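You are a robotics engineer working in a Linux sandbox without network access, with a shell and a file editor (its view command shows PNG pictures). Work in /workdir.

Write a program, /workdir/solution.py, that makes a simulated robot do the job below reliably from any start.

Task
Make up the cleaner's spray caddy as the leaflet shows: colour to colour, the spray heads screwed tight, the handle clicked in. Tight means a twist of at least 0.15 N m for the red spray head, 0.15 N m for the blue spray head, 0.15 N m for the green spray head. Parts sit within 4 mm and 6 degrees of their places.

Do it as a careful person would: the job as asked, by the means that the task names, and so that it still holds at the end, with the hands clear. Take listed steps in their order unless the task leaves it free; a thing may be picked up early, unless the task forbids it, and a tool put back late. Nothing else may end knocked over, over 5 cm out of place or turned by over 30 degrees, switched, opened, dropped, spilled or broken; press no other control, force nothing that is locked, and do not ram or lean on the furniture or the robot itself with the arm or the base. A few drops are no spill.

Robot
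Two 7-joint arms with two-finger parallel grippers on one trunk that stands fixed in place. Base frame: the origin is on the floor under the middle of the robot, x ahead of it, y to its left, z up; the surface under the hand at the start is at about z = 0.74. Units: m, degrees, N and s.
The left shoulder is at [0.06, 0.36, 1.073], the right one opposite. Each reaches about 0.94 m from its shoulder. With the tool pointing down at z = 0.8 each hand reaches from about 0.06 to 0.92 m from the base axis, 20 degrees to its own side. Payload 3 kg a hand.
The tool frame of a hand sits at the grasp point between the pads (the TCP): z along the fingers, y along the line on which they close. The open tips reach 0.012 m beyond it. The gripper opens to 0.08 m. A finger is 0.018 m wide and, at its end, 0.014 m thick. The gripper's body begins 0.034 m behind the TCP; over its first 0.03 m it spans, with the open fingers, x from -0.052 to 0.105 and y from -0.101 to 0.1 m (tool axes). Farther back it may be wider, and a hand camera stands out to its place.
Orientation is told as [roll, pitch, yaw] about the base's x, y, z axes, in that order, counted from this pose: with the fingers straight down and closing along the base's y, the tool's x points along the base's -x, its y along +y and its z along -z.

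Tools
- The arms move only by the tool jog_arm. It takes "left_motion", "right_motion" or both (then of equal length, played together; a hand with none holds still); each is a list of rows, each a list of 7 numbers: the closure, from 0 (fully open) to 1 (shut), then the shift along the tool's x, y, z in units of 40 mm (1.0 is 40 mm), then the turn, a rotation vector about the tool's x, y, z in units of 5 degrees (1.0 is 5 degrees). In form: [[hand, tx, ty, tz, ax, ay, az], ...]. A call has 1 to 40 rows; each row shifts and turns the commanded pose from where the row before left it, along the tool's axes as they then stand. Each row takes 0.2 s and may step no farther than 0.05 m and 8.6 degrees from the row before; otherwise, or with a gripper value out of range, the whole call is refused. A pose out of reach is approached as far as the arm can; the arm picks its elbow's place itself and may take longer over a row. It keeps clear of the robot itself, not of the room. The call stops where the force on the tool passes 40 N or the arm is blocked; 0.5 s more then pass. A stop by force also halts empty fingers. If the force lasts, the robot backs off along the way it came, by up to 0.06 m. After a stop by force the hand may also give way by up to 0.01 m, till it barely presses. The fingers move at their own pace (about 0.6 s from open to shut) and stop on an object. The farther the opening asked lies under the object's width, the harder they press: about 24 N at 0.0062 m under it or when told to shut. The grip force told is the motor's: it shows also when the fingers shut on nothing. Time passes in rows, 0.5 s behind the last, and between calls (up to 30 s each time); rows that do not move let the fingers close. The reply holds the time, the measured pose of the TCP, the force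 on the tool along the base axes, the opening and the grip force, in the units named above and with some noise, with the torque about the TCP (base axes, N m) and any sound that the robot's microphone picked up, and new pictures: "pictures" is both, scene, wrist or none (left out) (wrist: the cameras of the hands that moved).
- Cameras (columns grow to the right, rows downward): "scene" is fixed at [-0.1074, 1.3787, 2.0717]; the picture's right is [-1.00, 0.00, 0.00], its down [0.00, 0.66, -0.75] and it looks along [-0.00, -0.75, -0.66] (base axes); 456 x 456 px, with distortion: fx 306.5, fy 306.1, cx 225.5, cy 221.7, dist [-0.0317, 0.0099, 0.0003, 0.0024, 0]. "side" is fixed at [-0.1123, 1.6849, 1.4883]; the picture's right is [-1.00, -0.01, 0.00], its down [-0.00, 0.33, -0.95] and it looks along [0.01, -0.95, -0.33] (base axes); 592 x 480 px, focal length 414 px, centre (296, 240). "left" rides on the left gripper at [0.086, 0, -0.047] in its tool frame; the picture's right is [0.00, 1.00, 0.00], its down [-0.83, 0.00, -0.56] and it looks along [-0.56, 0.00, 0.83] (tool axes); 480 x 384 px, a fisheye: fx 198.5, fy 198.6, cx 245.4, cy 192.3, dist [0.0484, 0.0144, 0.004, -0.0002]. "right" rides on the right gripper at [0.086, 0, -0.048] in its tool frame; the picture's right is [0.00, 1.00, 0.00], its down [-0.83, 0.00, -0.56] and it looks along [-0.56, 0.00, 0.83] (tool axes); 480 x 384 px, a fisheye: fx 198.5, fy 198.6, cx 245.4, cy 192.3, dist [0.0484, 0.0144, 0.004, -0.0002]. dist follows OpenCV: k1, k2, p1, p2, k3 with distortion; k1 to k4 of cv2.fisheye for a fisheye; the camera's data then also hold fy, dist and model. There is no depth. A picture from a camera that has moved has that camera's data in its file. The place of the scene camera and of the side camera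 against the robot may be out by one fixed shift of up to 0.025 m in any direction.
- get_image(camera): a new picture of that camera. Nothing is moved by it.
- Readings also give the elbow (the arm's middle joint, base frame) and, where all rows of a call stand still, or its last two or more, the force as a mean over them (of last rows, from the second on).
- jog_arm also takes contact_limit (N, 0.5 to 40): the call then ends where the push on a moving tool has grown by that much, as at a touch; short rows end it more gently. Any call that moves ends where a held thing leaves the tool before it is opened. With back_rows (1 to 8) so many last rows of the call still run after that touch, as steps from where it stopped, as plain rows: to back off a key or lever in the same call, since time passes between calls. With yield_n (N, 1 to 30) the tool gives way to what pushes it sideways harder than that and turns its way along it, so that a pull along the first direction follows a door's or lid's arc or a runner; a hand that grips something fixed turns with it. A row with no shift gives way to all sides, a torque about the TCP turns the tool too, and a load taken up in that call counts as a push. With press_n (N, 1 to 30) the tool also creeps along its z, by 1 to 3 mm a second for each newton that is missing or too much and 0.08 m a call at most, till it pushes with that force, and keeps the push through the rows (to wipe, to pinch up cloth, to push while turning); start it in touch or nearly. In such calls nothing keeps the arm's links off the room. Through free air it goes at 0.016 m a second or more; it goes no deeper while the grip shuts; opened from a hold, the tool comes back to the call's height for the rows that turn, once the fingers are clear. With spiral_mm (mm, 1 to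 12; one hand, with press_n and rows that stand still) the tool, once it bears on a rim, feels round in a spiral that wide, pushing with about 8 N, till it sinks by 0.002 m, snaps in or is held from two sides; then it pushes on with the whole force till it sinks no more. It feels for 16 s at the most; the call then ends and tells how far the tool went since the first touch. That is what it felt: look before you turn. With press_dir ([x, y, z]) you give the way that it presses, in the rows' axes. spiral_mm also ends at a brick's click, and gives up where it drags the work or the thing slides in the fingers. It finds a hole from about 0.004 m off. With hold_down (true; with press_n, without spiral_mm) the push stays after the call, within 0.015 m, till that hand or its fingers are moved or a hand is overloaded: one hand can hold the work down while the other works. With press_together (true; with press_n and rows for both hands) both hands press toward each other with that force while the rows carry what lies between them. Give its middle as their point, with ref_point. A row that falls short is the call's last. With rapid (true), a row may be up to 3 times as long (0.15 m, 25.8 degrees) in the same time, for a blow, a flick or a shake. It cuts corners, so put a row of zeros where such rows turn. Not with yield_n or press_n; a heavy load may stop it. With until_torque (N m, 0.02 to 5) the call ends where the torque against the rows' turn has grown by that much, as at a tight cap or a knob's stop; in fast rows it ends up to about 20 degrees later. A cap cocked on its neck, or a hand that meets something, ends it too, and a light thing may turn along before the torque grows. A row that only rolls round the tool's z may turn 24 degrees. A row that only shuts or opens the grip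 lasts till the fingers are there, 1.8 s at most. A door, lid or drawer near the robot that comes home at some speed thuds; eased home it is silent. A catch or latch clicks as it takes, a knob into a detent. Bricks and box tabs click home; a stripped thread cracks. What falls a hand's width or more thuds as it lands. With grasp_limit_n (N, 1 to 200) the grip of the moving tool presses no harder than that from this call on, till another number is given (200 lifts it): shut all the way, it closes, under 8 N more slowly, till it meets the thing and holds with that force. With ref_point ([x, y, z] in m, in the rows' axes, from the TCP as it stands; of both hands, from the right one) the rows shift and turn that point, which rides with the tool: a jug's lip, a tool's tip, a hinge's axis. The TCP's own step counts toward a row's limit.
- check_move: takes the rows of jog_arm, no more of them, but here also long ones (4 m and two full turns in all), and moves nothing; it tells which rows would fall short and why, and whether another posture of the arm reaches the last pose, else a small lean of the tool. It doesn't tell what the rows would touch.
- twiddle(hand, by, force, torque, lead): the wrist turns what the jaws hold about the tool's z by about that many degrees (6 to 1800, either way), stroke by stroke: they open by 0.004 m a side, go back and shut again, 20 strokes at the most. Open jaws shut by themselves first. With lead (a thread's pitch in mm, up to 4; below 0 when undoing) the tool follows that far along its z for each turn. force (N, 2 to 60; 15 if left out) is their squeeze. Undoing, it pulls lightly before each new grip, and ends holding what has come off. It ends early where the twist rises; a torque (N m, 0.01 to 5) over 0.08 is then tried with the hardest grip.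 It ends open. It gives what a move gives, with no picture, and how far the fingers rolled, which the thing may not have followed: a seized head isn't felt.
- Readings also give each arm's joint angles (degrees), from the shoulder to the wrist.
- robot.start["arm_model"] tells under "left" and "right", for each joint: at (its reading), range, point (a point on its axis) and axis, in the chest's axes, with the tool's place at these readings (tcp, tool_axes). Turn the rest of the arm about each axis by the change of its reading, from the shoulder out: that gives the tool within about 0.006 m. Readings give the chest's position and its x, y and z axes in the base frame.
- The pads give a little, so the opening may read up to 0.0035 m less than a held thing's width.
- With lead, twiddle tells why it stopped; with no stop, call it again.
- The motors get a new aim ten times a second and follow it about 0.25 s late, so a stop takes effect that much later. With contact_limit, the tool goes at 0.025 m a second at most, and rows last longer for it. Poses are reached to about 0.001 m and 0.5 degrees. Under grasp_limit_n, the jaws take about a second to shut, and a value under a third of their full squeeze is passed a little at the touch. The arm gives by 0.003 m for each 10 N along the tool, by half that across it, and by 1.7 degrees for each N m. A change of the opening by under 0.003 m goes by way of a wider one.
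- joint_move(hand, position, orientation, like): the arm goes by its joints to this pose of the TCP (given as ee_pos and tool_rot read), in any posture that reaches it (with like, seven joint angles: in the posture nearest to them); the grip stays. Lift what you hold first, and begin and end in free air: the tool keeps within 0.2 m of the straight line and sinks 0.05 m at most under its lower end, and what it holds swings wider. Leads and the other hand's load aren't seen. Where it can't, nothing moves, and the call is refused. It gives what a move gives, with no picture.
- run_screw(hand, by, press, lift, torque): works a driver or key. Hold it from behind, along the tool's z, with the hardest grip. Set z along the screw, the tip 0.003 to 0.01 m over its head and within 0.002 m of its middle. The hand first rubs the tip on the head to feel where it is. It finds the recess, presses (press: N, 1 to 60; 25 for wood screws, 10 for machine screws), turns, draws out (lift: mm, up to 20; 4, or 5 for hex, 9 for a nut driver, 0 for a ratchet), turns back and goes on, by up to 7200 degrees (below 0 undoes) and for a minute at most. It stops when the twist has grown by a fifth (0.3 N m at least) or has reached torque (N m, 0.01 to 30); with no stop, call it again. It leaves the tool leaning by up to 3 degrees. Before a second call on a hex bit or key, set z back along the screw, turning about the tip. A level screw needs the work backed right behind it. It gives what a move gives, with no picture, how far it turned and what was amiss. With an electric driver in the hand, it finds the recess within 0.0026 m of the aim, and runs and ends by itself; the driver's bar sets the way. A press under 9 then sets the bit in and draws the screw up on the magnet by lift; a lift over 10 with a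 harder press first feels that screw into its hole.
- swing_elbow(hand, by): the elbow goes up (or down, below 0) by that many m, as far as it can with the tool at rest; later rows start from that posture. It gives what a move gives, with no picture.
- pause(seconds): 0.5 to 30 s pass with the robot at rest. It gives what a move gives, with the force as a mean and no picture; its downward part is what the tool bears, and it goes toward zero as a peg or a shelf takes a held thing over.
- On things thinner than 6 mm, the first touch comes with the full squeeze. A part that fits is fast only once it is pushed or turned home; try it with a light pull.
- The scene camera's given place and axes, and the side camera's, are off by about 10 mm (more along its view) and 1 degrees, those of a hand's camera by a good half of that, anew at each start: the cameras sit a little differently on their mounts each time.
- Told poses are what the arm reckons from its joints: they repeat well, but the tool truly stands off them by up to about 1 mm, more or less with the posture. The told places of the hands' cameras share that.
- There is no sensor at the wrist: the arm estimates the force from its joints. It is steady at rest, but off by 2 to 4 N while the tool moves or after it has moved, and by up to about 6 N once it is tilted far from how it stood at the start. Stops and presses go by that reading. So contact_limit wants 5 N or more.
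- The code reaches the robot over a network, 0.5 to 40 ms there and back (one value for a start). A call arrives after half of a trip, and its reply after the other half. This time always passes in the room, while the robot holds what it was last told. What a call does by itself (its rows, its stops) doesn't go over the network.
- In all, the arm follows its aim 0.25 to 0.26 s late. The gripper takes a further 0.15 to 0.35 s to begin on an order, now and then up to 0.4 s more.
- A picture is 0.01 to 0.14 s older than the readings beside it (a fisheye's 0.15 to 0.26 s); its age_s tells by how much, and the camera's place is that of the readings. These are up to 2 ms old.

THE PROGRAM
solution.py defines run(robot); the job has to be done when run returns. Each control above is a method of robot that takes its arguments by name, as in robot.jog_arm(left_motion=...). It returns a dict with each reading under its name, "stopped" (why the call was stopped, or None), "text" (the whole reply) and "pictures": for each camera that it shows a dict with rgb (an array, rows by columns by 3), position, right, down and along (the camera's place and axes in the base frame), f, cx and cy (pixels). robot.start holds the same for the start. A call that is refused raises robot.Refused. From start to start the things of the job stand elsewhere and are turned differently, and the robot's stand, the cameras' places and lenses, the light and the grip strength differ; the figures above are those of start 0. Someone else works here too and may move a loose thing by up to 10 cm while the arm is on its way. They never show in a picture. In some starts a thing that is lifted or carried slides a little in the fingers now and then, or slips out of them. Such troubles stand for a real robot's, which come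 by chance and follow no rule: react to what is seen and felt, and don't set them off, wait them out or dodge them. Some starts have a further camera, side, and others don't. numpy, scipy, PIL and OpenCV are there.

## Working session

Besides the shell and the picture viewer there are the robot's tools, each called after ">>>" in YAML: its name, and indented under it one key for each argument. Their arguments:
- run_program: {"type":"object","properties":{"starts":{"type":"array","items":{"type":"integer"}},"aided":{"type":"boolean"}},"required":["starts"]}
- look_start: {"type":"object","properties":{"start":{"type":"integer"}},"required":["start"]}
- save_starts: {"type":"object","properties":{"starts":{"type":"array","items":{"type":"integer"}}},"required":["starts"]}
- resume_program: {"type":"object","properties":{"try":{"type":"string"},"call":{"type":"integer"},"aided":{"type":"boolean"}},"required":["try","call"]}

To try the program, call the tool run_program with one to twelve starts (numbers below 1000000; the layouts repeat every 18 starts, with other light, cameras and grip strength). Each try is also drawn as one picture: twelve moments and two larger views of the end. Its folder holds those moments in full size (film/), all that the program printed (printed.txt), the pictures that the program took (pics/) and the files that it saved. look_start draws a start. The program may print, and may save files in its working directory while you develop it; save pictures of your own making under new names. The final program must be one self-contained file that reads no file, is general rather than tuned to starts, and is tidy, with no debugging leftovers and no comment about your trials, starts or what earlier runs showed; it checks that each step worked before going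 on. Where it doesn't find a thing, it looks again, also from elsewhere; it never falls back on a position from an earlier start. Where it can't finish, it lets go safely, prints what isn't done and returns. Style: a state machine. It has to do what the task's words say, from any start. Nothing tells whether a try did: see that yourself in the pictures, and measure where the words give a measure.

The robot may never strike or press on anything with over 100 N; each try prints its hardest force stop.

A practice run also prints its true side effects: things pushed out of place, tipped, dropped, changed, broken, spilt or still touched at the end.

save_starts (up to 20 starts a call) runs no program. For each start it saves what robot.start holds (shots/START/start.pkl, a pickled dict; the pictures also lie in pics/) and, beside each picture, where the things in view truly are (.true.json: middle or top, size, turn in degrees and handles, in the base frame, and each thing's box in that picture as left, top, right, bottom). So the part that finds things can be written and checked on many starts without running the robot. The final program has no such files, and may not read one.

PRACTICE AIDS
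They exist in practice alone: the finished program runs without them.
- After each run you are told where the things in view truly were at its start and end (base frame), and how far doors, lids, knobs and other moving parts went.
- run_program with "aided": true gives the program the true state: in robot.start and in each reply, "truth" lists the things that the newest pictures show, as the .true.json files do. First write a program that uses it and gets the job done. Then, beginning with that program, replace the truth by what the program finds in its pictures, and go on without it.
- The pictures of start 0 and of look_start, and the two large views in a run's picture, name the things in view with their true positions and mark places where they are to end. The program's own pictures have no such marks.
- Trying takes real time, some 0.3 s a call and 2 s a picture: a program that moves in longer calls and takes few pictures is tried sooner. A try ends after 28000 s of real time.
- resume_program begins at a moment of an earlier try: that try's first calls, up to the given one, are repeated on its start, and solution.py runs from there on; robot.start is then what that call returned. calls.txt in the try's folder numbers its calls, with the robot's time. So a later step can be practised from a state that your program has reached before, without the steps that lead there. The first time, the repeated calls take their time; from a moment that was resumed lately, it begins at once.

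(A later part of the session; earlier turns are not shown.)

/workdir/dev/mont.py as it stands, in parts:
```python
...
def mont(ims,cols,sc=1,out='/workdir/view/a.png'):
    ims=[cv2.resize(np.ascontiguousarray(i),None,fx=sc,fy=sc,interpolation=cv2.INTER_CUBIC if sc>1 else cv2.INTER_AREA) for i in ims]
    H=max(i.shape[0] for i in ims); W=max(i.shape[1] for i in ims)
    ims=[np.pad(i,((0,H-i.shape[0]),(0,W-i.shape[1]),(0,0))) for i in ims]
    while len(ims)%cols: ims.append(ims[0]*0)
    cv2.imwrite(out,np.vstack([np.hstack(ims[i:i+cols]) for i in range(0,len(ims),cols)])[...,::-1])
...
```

```bash
cd /workdir && cat dev/src/40_arm.py dev/rec.py dev/c1.py dev/cam.py dev/mont.py dev/truth.py
```

```text
# -------------------------------------------------------------------------------------- arms

FULL_OPENING = 0.08
UPPER_ARM, FOREARM, WRIST_OFFSET, HAND_LENGTH = 0.3266, 0.3928, 0.088, 0.207
LONGEST_STRETCH = 0.712
WIDEST_ROLL = 152
SETTLE_ROWS = 4

Posture = namedtuple("Posture", "stretch roll elbow wrist")


class Arm:
    """One arm with its gripper and camera. `aim` is the pose that the motors were last told."""

    def __init__(self, robot, side, readings):
        self.robot, self.side, self.readings = robot, side, readings
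        self.outward = 1 if side == "left" else -1
        self.shoulder = np.add(readings["chest position"], readings["arm_model"][side]["point"][0])
        self.parking = tool_pose([0.36, 0.52 * self.outward, 1.1])
        self.mount = np.eye(4)  # the camera's true pose in the frame of its told pose
        self.aim = self.pose
        self.closure = float(np.clip(1 - self.opening / FULL_OPENING, 0, 1))
        self.settled = True

    def reading(self, name):
        return self.readings[f"{self.side}_{name}"]

    @property
    def pose(self):
        roll, pitch, yaw = self.reading("tool_rot")
        return tool_pose(self.reading("ee_pos"), yaw, pitch) @ turn(-roll * X)

    @property
    def opening(self):
        return self.reading("gripper_width")

    def posture(self, pose):
        """The arm at a tool pose with its elbow up; roll counts from the last joint's middle."""
        axis = pose[:3, 2]
        flange = pose[:3, 3] - HAND_LENGTH * axis
        offset = across(unit((flange - self.shoulder) * (1, 1, 0)), axis)
        for _ in range(3):
            wrist = flange - WRIST_OFFSET * offset
            stretch = np.linalg.norm(wrist - self.shoulder)
            along = (wrist - self.shoulder) / stretch
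            out = (UPPER_ARM ** 2 - FOREARM ** 2 + stretch ** 2) / (2 * stretch)
            up = np.sqrt(max(UPPER_ARM ** 2 - out ** 2, 0))
            elbow = self.shoulder + out * along + up * across(Z, along)
            forearm = unit(wrist - elbow)
            offset = across(forearm - 0.215 * across(Z, forearm) + 0.3 * offset, axis)
        roll = np.degrees(np.arctan2(np.cross(offset, pose[:3, 0]) @ axis, -offset @ pose[:3, 0]))
        return Posture(stretch, wrap(roll + 45 * self.outward), elbow, wrist)

    def reaches(self, pose):
        posture = self.posture(pose)
        return 0.25 < posture.stretch < LONGEST_STRETCH and abs(posture.roll) < WIDEST_ROLL

    def coordinates(self, pose):
        """Position, lean and yaw; going straight in these keeps the last joint within range."""
        lean = swing(-Z, pose[:3, 2])
        about = heading(pose[:3, 3] - self.shoulder) + self.posture(pose).roll - 45 * self.outward
        return np.r_[pose[:3, 3], lean, wrap(heading(-(turn(-lean) @ pose)[:3, 0]), about)]

    def line(self, start, goal, step=0.045):
        """The poses, one a row, that lead from start to goal."""
        a, b = self.coordinates(start), self.coordinates(goal)
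        if apart(start, goal)[1] < 20:
            b[6] = wrap(b[6], a[6])
        count = int(max(np.linalg.norm((b - a)[:3]) / step, np.linalg.norm((b - a)[3:]) / 8.4)) + 1
        while True:
            poses = [shift(c[:3]) @ turn(c[3:6]) @ turn(c[6] * Z) @ FINGERS_DOWN
                     for c in np.linspace(a, b, count + 1)]
            if all(apart(p, q)[1] < 8.5 for p, q in zip(poses, poses[1:])):
                return poses[1:]
            count += 1

    def rows(self, poses):
        steps = [inverse(a) @ b for a, b in zip([self.aim, *poses], poses)]
        return [np.r_[self.closure, step[:3, 3] / 0.04, rotation_of(step) / 5].round(7).tolist()
                for step in steps]

    def call(self, control, **arguments):
        try:
            reply = getattr(self.robot, control)(**arguments)
        except self.robot.Refused as refusal:
            raise Trouble(f"{control} was refused: {refusal}") from refusal
        self.readings.update(reply)
        return reply

    def jog(self, poses, **limits):
        """Go through the poses. Returns why the arm stopped short, or None."""
        self.settled = False
        for first in range(0, len(poses), 40):
            some = poses[first:first + 40]
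            reply = self.call("jog_arm", **{f"{self.side}_motion": self.rows(some)}, **limits)
            if reply["stopped"] or "approached as far as" in reply["text"]:
                self.aim = self.pose
                return reply["stopped"] or "a pose was out of reach"
            self.aim = some[-1]
        return None

    def follow(self, poses, settle=False):
        """Go through the poses in free air."""
        stopped = self.jog(poses + poses[-1:] * (SETTLE_ROWS if settle else 0))
        distance, angle = apart(self.pose, poses[-1])
        if distance > 2.5 * MM or angle > 1.2:
            self.aim = self.pose
        if distance > 6 * MM or angle > 3:
            raise Trouble(f"the {self.side} arm did not get there: {stopped or 'it was held back'}")
        self.settled = settle

    def move(self, goal, step=0.045, settle=False):
        self.follow(self.line(self.aim, goal, step), settle)

    def nudge(self, change):
        """Change the tool's pose by a little, counted from where it truly stands."""
        self.move(change @ self.aim, step=0.01, settle=True)

    def push(self, offset, force):
        """Go straight and slowly until the tool meets this force. Returns whether it did."""
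        start = self.aim
        stopped = self.jog(self.line(start, shift(offset) @ start, 3 * MM), contact_limit=force)
        if stopped and "row's line" in stopped:
            way = unit(offset)
            self.aim = shift(way * (way @ (self.pose - start)[:3, 3])) @ start
        return bool(stopped)

    def set_opening(self, opening):
        closure = float(np.clip(1 - opening / FULL_OPENING, 0, 1))
        if abs(closure - self.closure) > 0.01:
            self.closure = closure
            self.jog([self.aim] * 2)

    def accepts(self, *goals):
        """Whether the robot's own check finds the way through these poses within reach."""
        poses = []
        for start, goal in zip([self.aim, *goals], goals):
            poses += self.line(start, goal)[::-1][::5][::-1]
        try:
            reply = self.robot.check_move(**{f"{self.side}_motion": self.rows(poses)})
        except self.robot.Refused:
            return False
        return "fall short" not in reply["text"]

    def look(self):
        if not self.settled:
            self.call("pause", seconds=0.5)
            self.settled = True
        return View(self.robot.get_image(camera=self.side)["pictures"][self.side], self)



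# ---- dev recorder
import pickle as _pk, time as _time, traceback as _tb
class Recorder:
    def __init__(s,robot):
        s.r=robot; s.Refused=robot.Refused; s.start=robot.start; s.log=[('start',{},s.pack(robot.start))]; s.truth={}; s.note(robot.start); s.clock=0
    def note(s,r):
        s.fresh={t['name']:t for t in r.get('truth') or []}; s.truth.update(s.fresh); s.clock=r.get('clock',getattr(s,'clock',0))
    def pack(s,r):
        r=dict(r); r['pictures']={c:{**p,'rgb':cv2.imencode('.png',p['rgb'])[1]} for c,p in (r.get('pictures') or {}).items() if c in('left','right')}; return r
    def __getattr__(s,name):
        def f(**k):
            try: r=getattr(s.r,name)(**k)
            except s.r.Refused as e: s.log.append((name,k,{'refused':str(e)})); raise
            s.log.append((name,k,s.pack(r))); s.note(r); return r
        return f
    def save(s): _pk.dump(s.log,open('log.pkl','wb'))
class View:
    def __init__(s,p,a): pass
def run(robot):
    robot=Recorder(robot); rd=dict(robot.start); arms=[Arm(robot,s,rd) for s in('left','right')]
    C=np.array(robot.truth['spray caddy']['centre'])
    try:
      arms[1].move(arms[1].parking)
      for a in arms:
        for x,y,z,yaw,pitch in ((.48,.30,1.04,0,15),(.62,.35,1.04,-30,15),(.77,.33,1.03,0,5),(.74,.12,1.03,0,5),(.60,.10,1.04,-60,15),(.45,.05,1.04,0,15)):
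            a.move(tool_pose([x,y*a.outward,z],yaw*a.outward,pitch),settle=True); a.look()
        az=heading(C-a.shoulder)
        for yaw,pitch,d in ((60,0,.25),(-30,-15,.25),(-90,20,.24),(-160,0,.25)):
            T=tool_pose([0,0,0],az+yaw*a.outward,pitch); al=T[:3,:3]@[-.45,0,.893]
            p=C+[0,0,.02]-al*d-T[:3,:3]@[.086,0,-.047]; p[2]=max(p[2],.94); T[:3,3]=p
            while not a.posture(T).stretch<.69: T[:3,3]-=.01*unit((T[:3,3]-a.shoulder)*(1,1,0))
            a.move(T,settle=True); a.look()
        p=a.pose; a.call('pause',seconds=.5); print(np.round(apart(p,a.pose),4),end=' ')
        a.move(shift([0,0,.1])@a.aim); a.move(a.parking)
    except Trouble as e: print(e)
    robot.save()
import numpy as np, cv2
class Cam:
    def __init__(s,p):
        s.p=p; s.rgb=p['rgb']; s.o=np.array(p['position'],float); s.R=np.array([p['right'],p['down'],p['along']],float).T
        s.fx=p['f']; s.fy=p.get('fy',p['f']); s.cx=p['cx']; s.cy=p['cy']; s.k=np.array(p.get('dist',[0]*5)); s.fish=p.get('model')=='fisheye'
    def proj(s,P):
        q=(np.asarray(P,float)-s.o)@s.R
        if s.fish:
            r=np.hypot(q[...,0],q[...,1])+1e-12; th=np.arctan2(r,q[...,2]); t2=th*th; k=s.k
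            d=th*(1+t2*(k[0]+t2*(k[1]+t2*(k[2]+t2*k[3]))))/r
            x,y=q[...,0]*d,q[...,1]*d
        else:
            a,b=q[...,0]/q[...,2],q[...,1]/q[...,2]; r2=a*a+b*b; k=s.k; f=1+r2*(k[0]+r2*k[1])
            x=a*f+2*k[2]*a*b+k[3]*(r2+2*a*a); y=b*f+k[2]*(r2+2*b*b)+2*k[3]*a*b
        return np.stack([s.cx+s.fx*x,s.cy+s.fy*y],-1)
    def ray(s,uv):
        uv=np.asarray(uv,float); x=(uv[...,0]-s.cx)/s.fx; y=(uv[...,1]-s.cy)/s.fy; d=np.hypot(x,y)+1e-12; th=d.copy(); k=s.k
        for _ in range(20):
            t2=th*th; th=.5*th+.5*d/(1+t2*(k[0]+t2*(k[1]+t2*(k[2]+t2*k[3]))))
        return np.stack([x/d*np.sin(th),y/d*np.sin(th),np.cos(th)],-1)@s.R.T
    def onz(s,uv,z):
        r=s.ray(uv); return s.o+r*((z-s.o[2])/r[...,2])[...,None]
    def plane(s,c,ex,ey,w,h,res):
        u=np.arange(-w/2,w/2,res); v=np.arange(-h/2,h/2,res)
        P=np.array(c)+u[None,:,None]*np.array(ex)+v[:,None,None]*np.array(ey)
        m=s.proj(P).astype(np.float32); return cv2.remap(s.rgb,m[...,0],m[...,1],cv2.INTER_CUBIC)
def tri(obs):
    A=np.zeros((3,3)); b=np.zeros(3)
    for c,uv in obs:
        r=c.ray(uv); M=np.eye(3)-np.outer(r,r); A+=M; b+=M@c.o
    return np.linalg.solve(A,b)
def grid(im,res,step=.01):
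    im=im.copy(); h,w=im.shape[:2]; n=step/res
    for i in range(-40,41):
        for j in range(-40,41):
            x,y=int(round(w/2+i*n)),int(round(h/2+j*n))
            cv2.drawMarker(im,(x,y),(0,255,255) if i%5 or j%5 else (255,0,255),cv2.MARKER_CROSS,3 if i or j else 11)
    return im
import sys,pickle,numpy as np,cv2
def mont(ims,cols,sc=1,out='/workdir/view/a.png'):
    ims=[cv2.resize(np.ascontiguousarray(i),None,fx=sc,fy=sc,interpolation=cv2.INTER_CUBIC if sc>1 else cv2.INTER_AREA) for i in ims]
    H=max(i.shape[0] for i in ims); W=max(i.shape[1] for i in ims)
    ims=[np.pad(i,((0,H-i.shape[0]),(0,W-i.shape[1]),(0,0))) for i in ims]
    while len(ims)%cols: ims.append(ims[0]*0)
    cv2.imwrite(out,np.vstack([np.hstack(ims[i:i+cols]) for i in range(0,len(ims),cols)])[...,::-1])
if __name__=='__main__':
    S=pickle.load(open(sys.argv[1]+'/shots.pkl','rb'))
    idx=eval(sys.argv[2]); mont([S[i]['rgb'][::-1,::-1] for i in idx],int(sys.argv[3]),float(sys.argv[4]),'/workdir/view/'+(sys.argv[5] if len(sys.argv)>5 else 'a')+'.png')
import json,glob,pickle
def truth(s):
    T={}
    for f in glob.glob(f'/workdir/shots/{s}/pics/*.true.json'):
        for t in json.load(open(f))['things']:
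            T[(t['name'],tuple(t['centre']))]=t
    return list(T.values())
if __name__=='__main__':
  for s in range(18):
    d=pickle.load(open(f'/workdir/shots/{s}/start.pkl','rb'))
    print('==',s,list(d['pictures']),d['left_ee_pos'],d['right_ee_pos'],d['chest position'],d['chest axes'][0],d['pictures']['scene']['position'])
    for t in sorted(truth(s),key=lambda t:t['name']):
        print('  ',t['name'],t['centre'],t['size'],t['yaw'],t['tilt'],t['foot_top_z'],{k:v for k,v in t.items() if k not in('name','centre','size','yaw','tilt','foot_top_z','box')} or '')
```

```bash
cd /workdir && cat > dev/logs.py <<'E'
import pickle,cv2,numpy as np
def load(path):
    L=pickle.load(open(path+'/log.pkl','rb')); out=[]; rd={}; truth={}
    for name,k,r in L:
        rd={**rd,**{a:b for a,b in r.items() if a not in('pictures','truth')}}
        for t in r.get('truth') or []: truth={**truth,t['name']:t}
        for c,p in (r.get('pictures') or {}).items():
            p=dict(p); p['rgb']=cv2.imdecode(p['rgb'],1); out.append(dict(side=c,pic=p,rd=rd,truth=truth,call=name))
    return out,truth
E
python3 -c "
import sys; sys.path.insert(0,'dev')
from logs import *; from mont import mont
V,T=load('runs/012_start12')
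print(len(V),[(v['side']) for v in V])
print({k:(v if k!='rgb' else v.shape) for k,v in V[3]['pic'].items()})
for t in T.values(): print(t)
mont([v['pic']['rgb'][::-1,::-1] for v in V[2:8]+V[12:18]],4,1)
"
```

```text
22 ['right', 'left', 'left', 'left', 'left', 'left', 'left', 'left', 'left', 'left', 'left', 'left', 'right', 'right', 'right', 'right', 'right', 'right', 'right', 'right', 'right', 'right']
{'position': array([0.5588, 0.3851, 1.1071]), 'right': array([ 4.988e-01,  8.667e-01, -1.000e-04]), 'down': array([ 0.8181, -0.4708,  0.3305]), 'along': array([ 0.2864, -0.1649, -0.9439]), 'f': 198.5, 'cx': 245.4, 'cy': 192.3, 'fy': 198.6, 'dist': array([ 0.0484,  0.0144,  0.004 , -0.0002]), 'model': 'fisheye', 'age_s': 0.24, 'rgb': (384, 480, 3)}
{'name': 'spray caddy', 'centre': [0.602, -0.111, 0.761], 'size': [0.31, 0.15, 0.042], 'yaw': -4.0, 'tilt': 0, 'foot_top_z': [0.74, 0.782]}
{'name': 'red label bottle', 'centre': [0.446, 0.038, 0.806], 'size': [0.052, 0.052, 0.133], 'yaw': -23.0, 'tilt': 0, 'foot_top_z': [0.74, 0.873]}
{'name': 'red refill', 'centre': [0.773, -0.275, 0.803], 'size': [0.026, 0.026, 0.116], 'yaw': -90.0, 'tilt': 0, 'foot_top_z': [0.745, 0.861]}
{'name': 'blue label bottle', 'centre': [0.845, 0.163, 0.806], 'size': [0.052, 0.052, 0.133], 'yaw': 156.0, 'tilt': 0, 'foot_top_z': [0.74, 0.873]}
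{'name': 'blue refill', 'centre': [0.643, -0.275, 0.803], 'size': [0.026, 0.026, 0.116], 'yaw': -90.0, 'tilt': 0, 'foot_top_z': [0.745, 0.861]}
{'name': 'green label bottle', 'centre': [0.695, 0.042, 0.806], 'size': [0.052, 0.052, 0.133], 'yaw': -45.0, 'tilt': 0, 'foot_top_z': [0.74, 0.873]}
{'name': 'green refill', 'centre': [0.708, -0.275, 0.803], 'size': [0.026, 0.026, 0.116], 'yaw': -90.0, 'tilt': 0, 'foot_top_z': [0.745, 0.861]}
{'name': 'keyboard brush', 'centre': [0.838, -0.275, 0.81], 'size': [0.026, 0.026, 0.13], 'yaw': -90.0, 'tilt': 0, 'foot_top_z': [0.745, 0.875]}
{'name': 'small yellow squeegee', 'centre': [0.85, -0.36, 0.801], 'size': [0.1, 0.012, 0.112], 'yaw': 0.0, 'tilt': 0, 'foot_top_z': [0.745, 0.857]}
{'name': 'red spray head', 'centre': [0.643, 0.173, 0.769], 'size': [0.034, 0.074, 0.058], 'yaw': 123.0, 'tilt': 0, 'foot_top_z': [0.74, 0.798]}
{'name': 'blue spray head', 'centre': [0.745, 0.347, 0.755], 'size': [0.034, 0.074, 0.058], 'yaw': -86.0, 'tilt': 97, 'foot_top_z': [0.735, 0.776]}
{'name': 'green spray head', 'centre': [0.895, 0.34, 0.755], 'size': [0.034, 0.074, 0.058], 'yaw': 49.0, 'tilt': 97, 'foot_top_z': [0.735, 0.776]}
{'name': 'black carrying handle', 'centre': [0.695, -0.36, 0.817], 'size': [0.128, 0.018, 0.144], 'yaw': 0.0, 'tilt': 0, 'foot_top_z': [0.745, 0.889]}
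{'name': 'thumb nut', 'centre': [0.733, 0.393, 0.748], 'size': [0.026, 0.026, 0.016], 'yaw': 89.0, 'tilt': 0, 'foot_top_z': [0.74, 0.756]}
{'name': 'white charger', 'centre': [0.69, 0.47, 0.775], 'size': [0.037, 0.024, 0.056], 'yaw': 0.0, 'tilt': 0, 'foot_top_z': [0.747, 0.803]}
{'name': 'black charger', 'centre': [0.765, 0.47, 0.78], 'size': [0.037, 0.024, 0.066], 'yaw': 0.0, 'tilt': 0, 'foot_top_z': [0.747, 0.813]}
{'name': 'yellow network insert', 'centre': [0.795, 0.393, 0.755], 'size': [0.015, 0.017, 0.03], 'yaw': -98.0, 'tilt': 0, 'foot_top_z': [0.74, 0.77]}
{'name': 'leaflet', 'centre': [1.024, -0.05, 0.873], 'size': [0.42, 0.193, 0.265], 'yaw': -90.0, 'tilt': 0, 'foot_top_z': [0.74, 1.005]}
```

View /workdir/view/a.png

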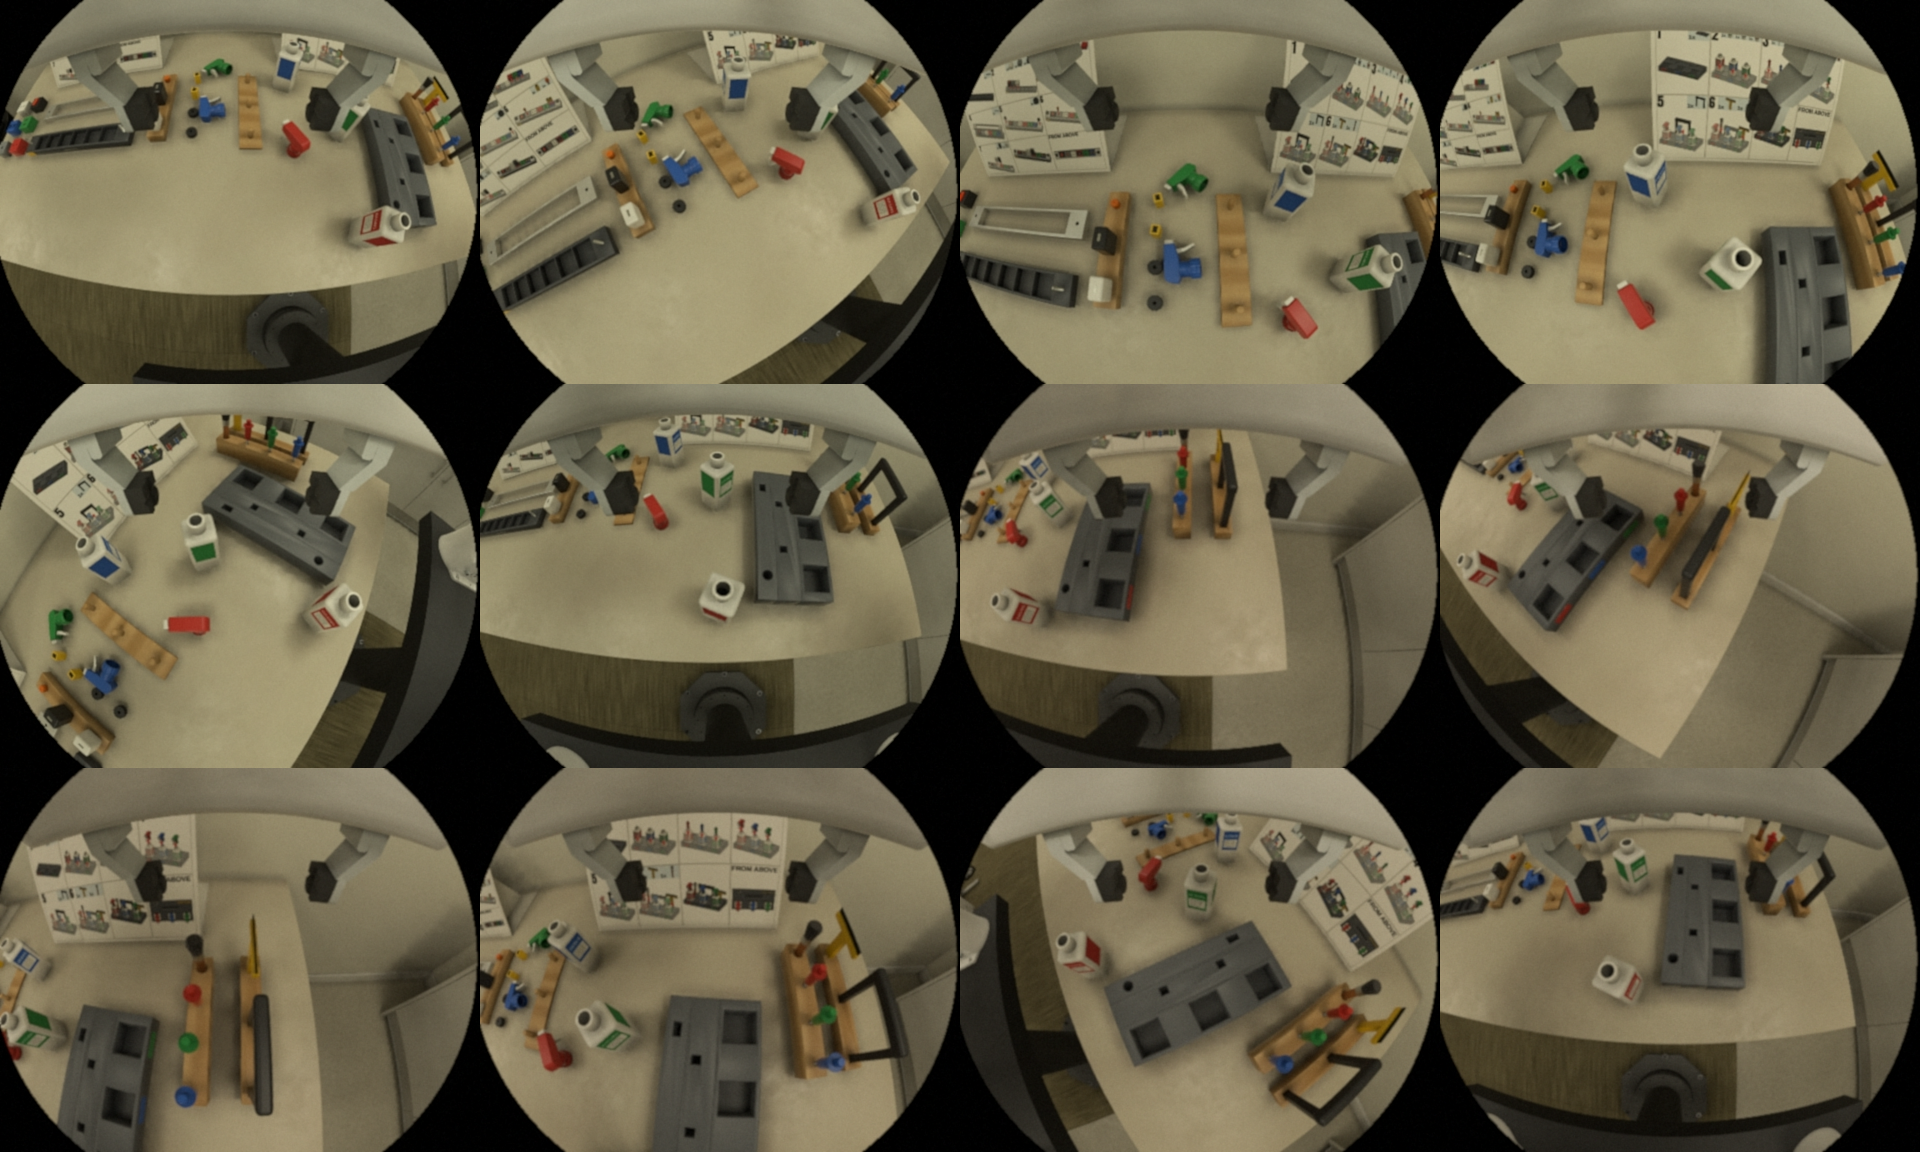

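View /workdir/start0/pics/000_scene.png

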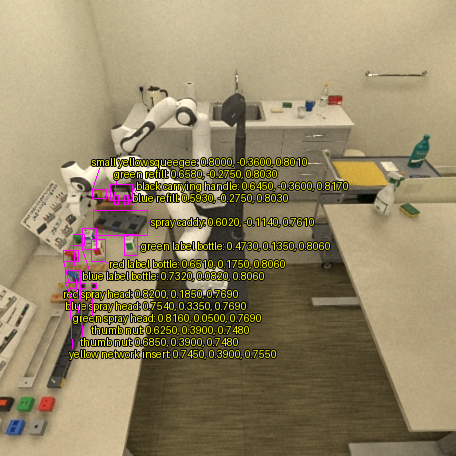

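```bash
cd /workdir && cat dev/ba.py | head -60; python3 -c "
import sys,pickle; sys.path.insert(0,'dev')
from mont import mont
ims=[]
for s in range(18):
    d=pickle.load(open(f'shots/{s}/start.pkl','rb'))
    ims+= [d['pictures'][c]['rgb'][::-1,::-1] for c in('left','right')]
mont(ims,6,.66)
"
```

```text
from cam import *; import pickle,sys; from mont import mont
from scipy.spatial.transform import Rotation as Rot
from scipy.optimize import least_squares
from scipy.ndimage import map_coordinates, gaussian_filter1d
def corr(c,m):
    d=Cam(c.p); d.o=c.o+c.R@m[:3]; d.R=c.R@Rot.from_rotvec(m[3:]).as_matrix(); return d
G0=np.array([.110,-.042,.027,.055,.023,.0076,-.111,.057,.0097,.1,.057,.0122,.007])
def model(g):
    P=[];N=[];K=[]
    def rect(cx,cy,a,b,sg,na,nb,k):
        for s in(-1,1):
            for t in np.linspace(-1,1,na)*(a-.003): P.append([cx+t,cy+s*b,0]);N.append([0,s*sg,0]);K.append(k)
            for t in np.linspace(-1,1,nb)*(b-.003): P.append([cx+s*a,cy+t,0]);N.append([s*sg,0,0]);K.append(k)
    rect(0,0,.155,.075,1,50,25,0)
    for i in(-1,0,1): rect(i*g[0],g[1],g[2],g[2],-1,10,10,1)
    for i in(-1,1): rect(i*g[3],g[4],g[5],g[5],-1,4,4,2)
    for a in np.arange(16)/16*2*np.pi: P.append([g[6]+g[8]*np.cos(a),g[7]+g[8]*np.sin(a),0]);N.append([-np.cos(a),-np.sin(a),0]);K.append(3)
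    rect(g[9],g[10],g[11],g[12],-1,6,3,4)
    return np.array(P),np.array(N,float),np.array(K)
def world(x,g):
    P,N,K=model(g); R=Rot.from_euler('z',x[2]).as_matrix(); return P@R.T+[x[0],x[1],.782+x[3]],N@R.T,K
def fit(S,x0,free=True):
    x=np.r_[x0,0,np.zeros(12),0,0,G0]
    for it,rng in enumerate((6,4,3,2,2)):
        obs=[]
        P,N,K=world(x,x[18:])
        for c0 in S:
            h=int(c0.p['cam']=='right'); c=corr(c0,x[4+6*h:10+6*h])
            uv=c.proj(P); T=np.cross(N,[0,0,1]); t=c.proj(P+T*1e-4)-uv; n=np.c_[t[:,1],-t[:,0]]; n/=np.linalg.norm(n,axis=1)[:,None]; n*=np.sign(((c.proj(P+N*1e-4)-uv)*n).sum(1))[:,None]
            s=np.arange(-rng-1,rng+1.01,.25); q=uv[:,None]+s[None,:,None]*n[:,None]
            g=c.rgb.astype(float).mean(2); pr=map_coordinates(g,[q[...,1],q[...,0]],order=3)
            d=gaussian_filter1d(pr,2.5,axis=1,order=1)*4*np.where(K==0,1,-1)[:,None]
            j=d[:,1:-1].argmax(1)+1; i=np.arange(len(j)); a,b,e=d[i,j-1],d[i,j],d[i,j+1]; off=s[j]+.25*.5*(a-e)/(a-2*b+e-1e-9)
            occ=((c.o-P)*N).sum(1)<0
            ok=(b>3)&(abs(off)<rng)&(uv[:,1]<250)&(occ|(K>=2))
            obs.append((c0,h,ok,(uv+off[:,None]*n)[ok],n[ok],occ[ok]))
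        def res(x,each=False):
            P,N,K=world(x,x[18:]); r=[]
            for c0,h,ok,q,n,occ in obs:
                r.append(((corr(c0,x[4+6*h:10+6*h]).proj(P[ok])-q)*n).sum(1)+x[16]*np.where(K[ok]==0,1,-1)+x[17]*~occ)
            if each: return r
            return np.r_[np.concatenate(r),(x[18:]-G0)*(1e1 if free else 1e6),x[4:16]*10,x[3]*100]
        x=least_squares(res,x,loss='cauchy',f_scale=.3,x_scale=np.r_[[1e-3]*16,1,1,[1e-3]*13]).x
    np.set_printoptions(precision=2,suppress=True,linewidth=160)
    print('pose',x[:2]*1e3,np.degrees(x[2]),x[3]*1e3,'bias',x[16:18]); print('L',x[4:7]*1e3,np.degrees(x[7:10]),'R',x[10:13]*1e3,np.degrees(x[13:16])); print('G',x[18:]*1e3)
    print(np.array([np.median(abs(r)) for r in res(x,True)]))
    return x
if __name__=='__main__':
    P=pickle.load(open('../runs/004_start10/shots.pkl','rb'))
    x=fit([Cam(p) for i,p in enumerate(P) if p['tag']=='caddy' and i not in(2,3)],[.625,-.024,np.radians(177)])
    np.save('cal10.npy',x)
```

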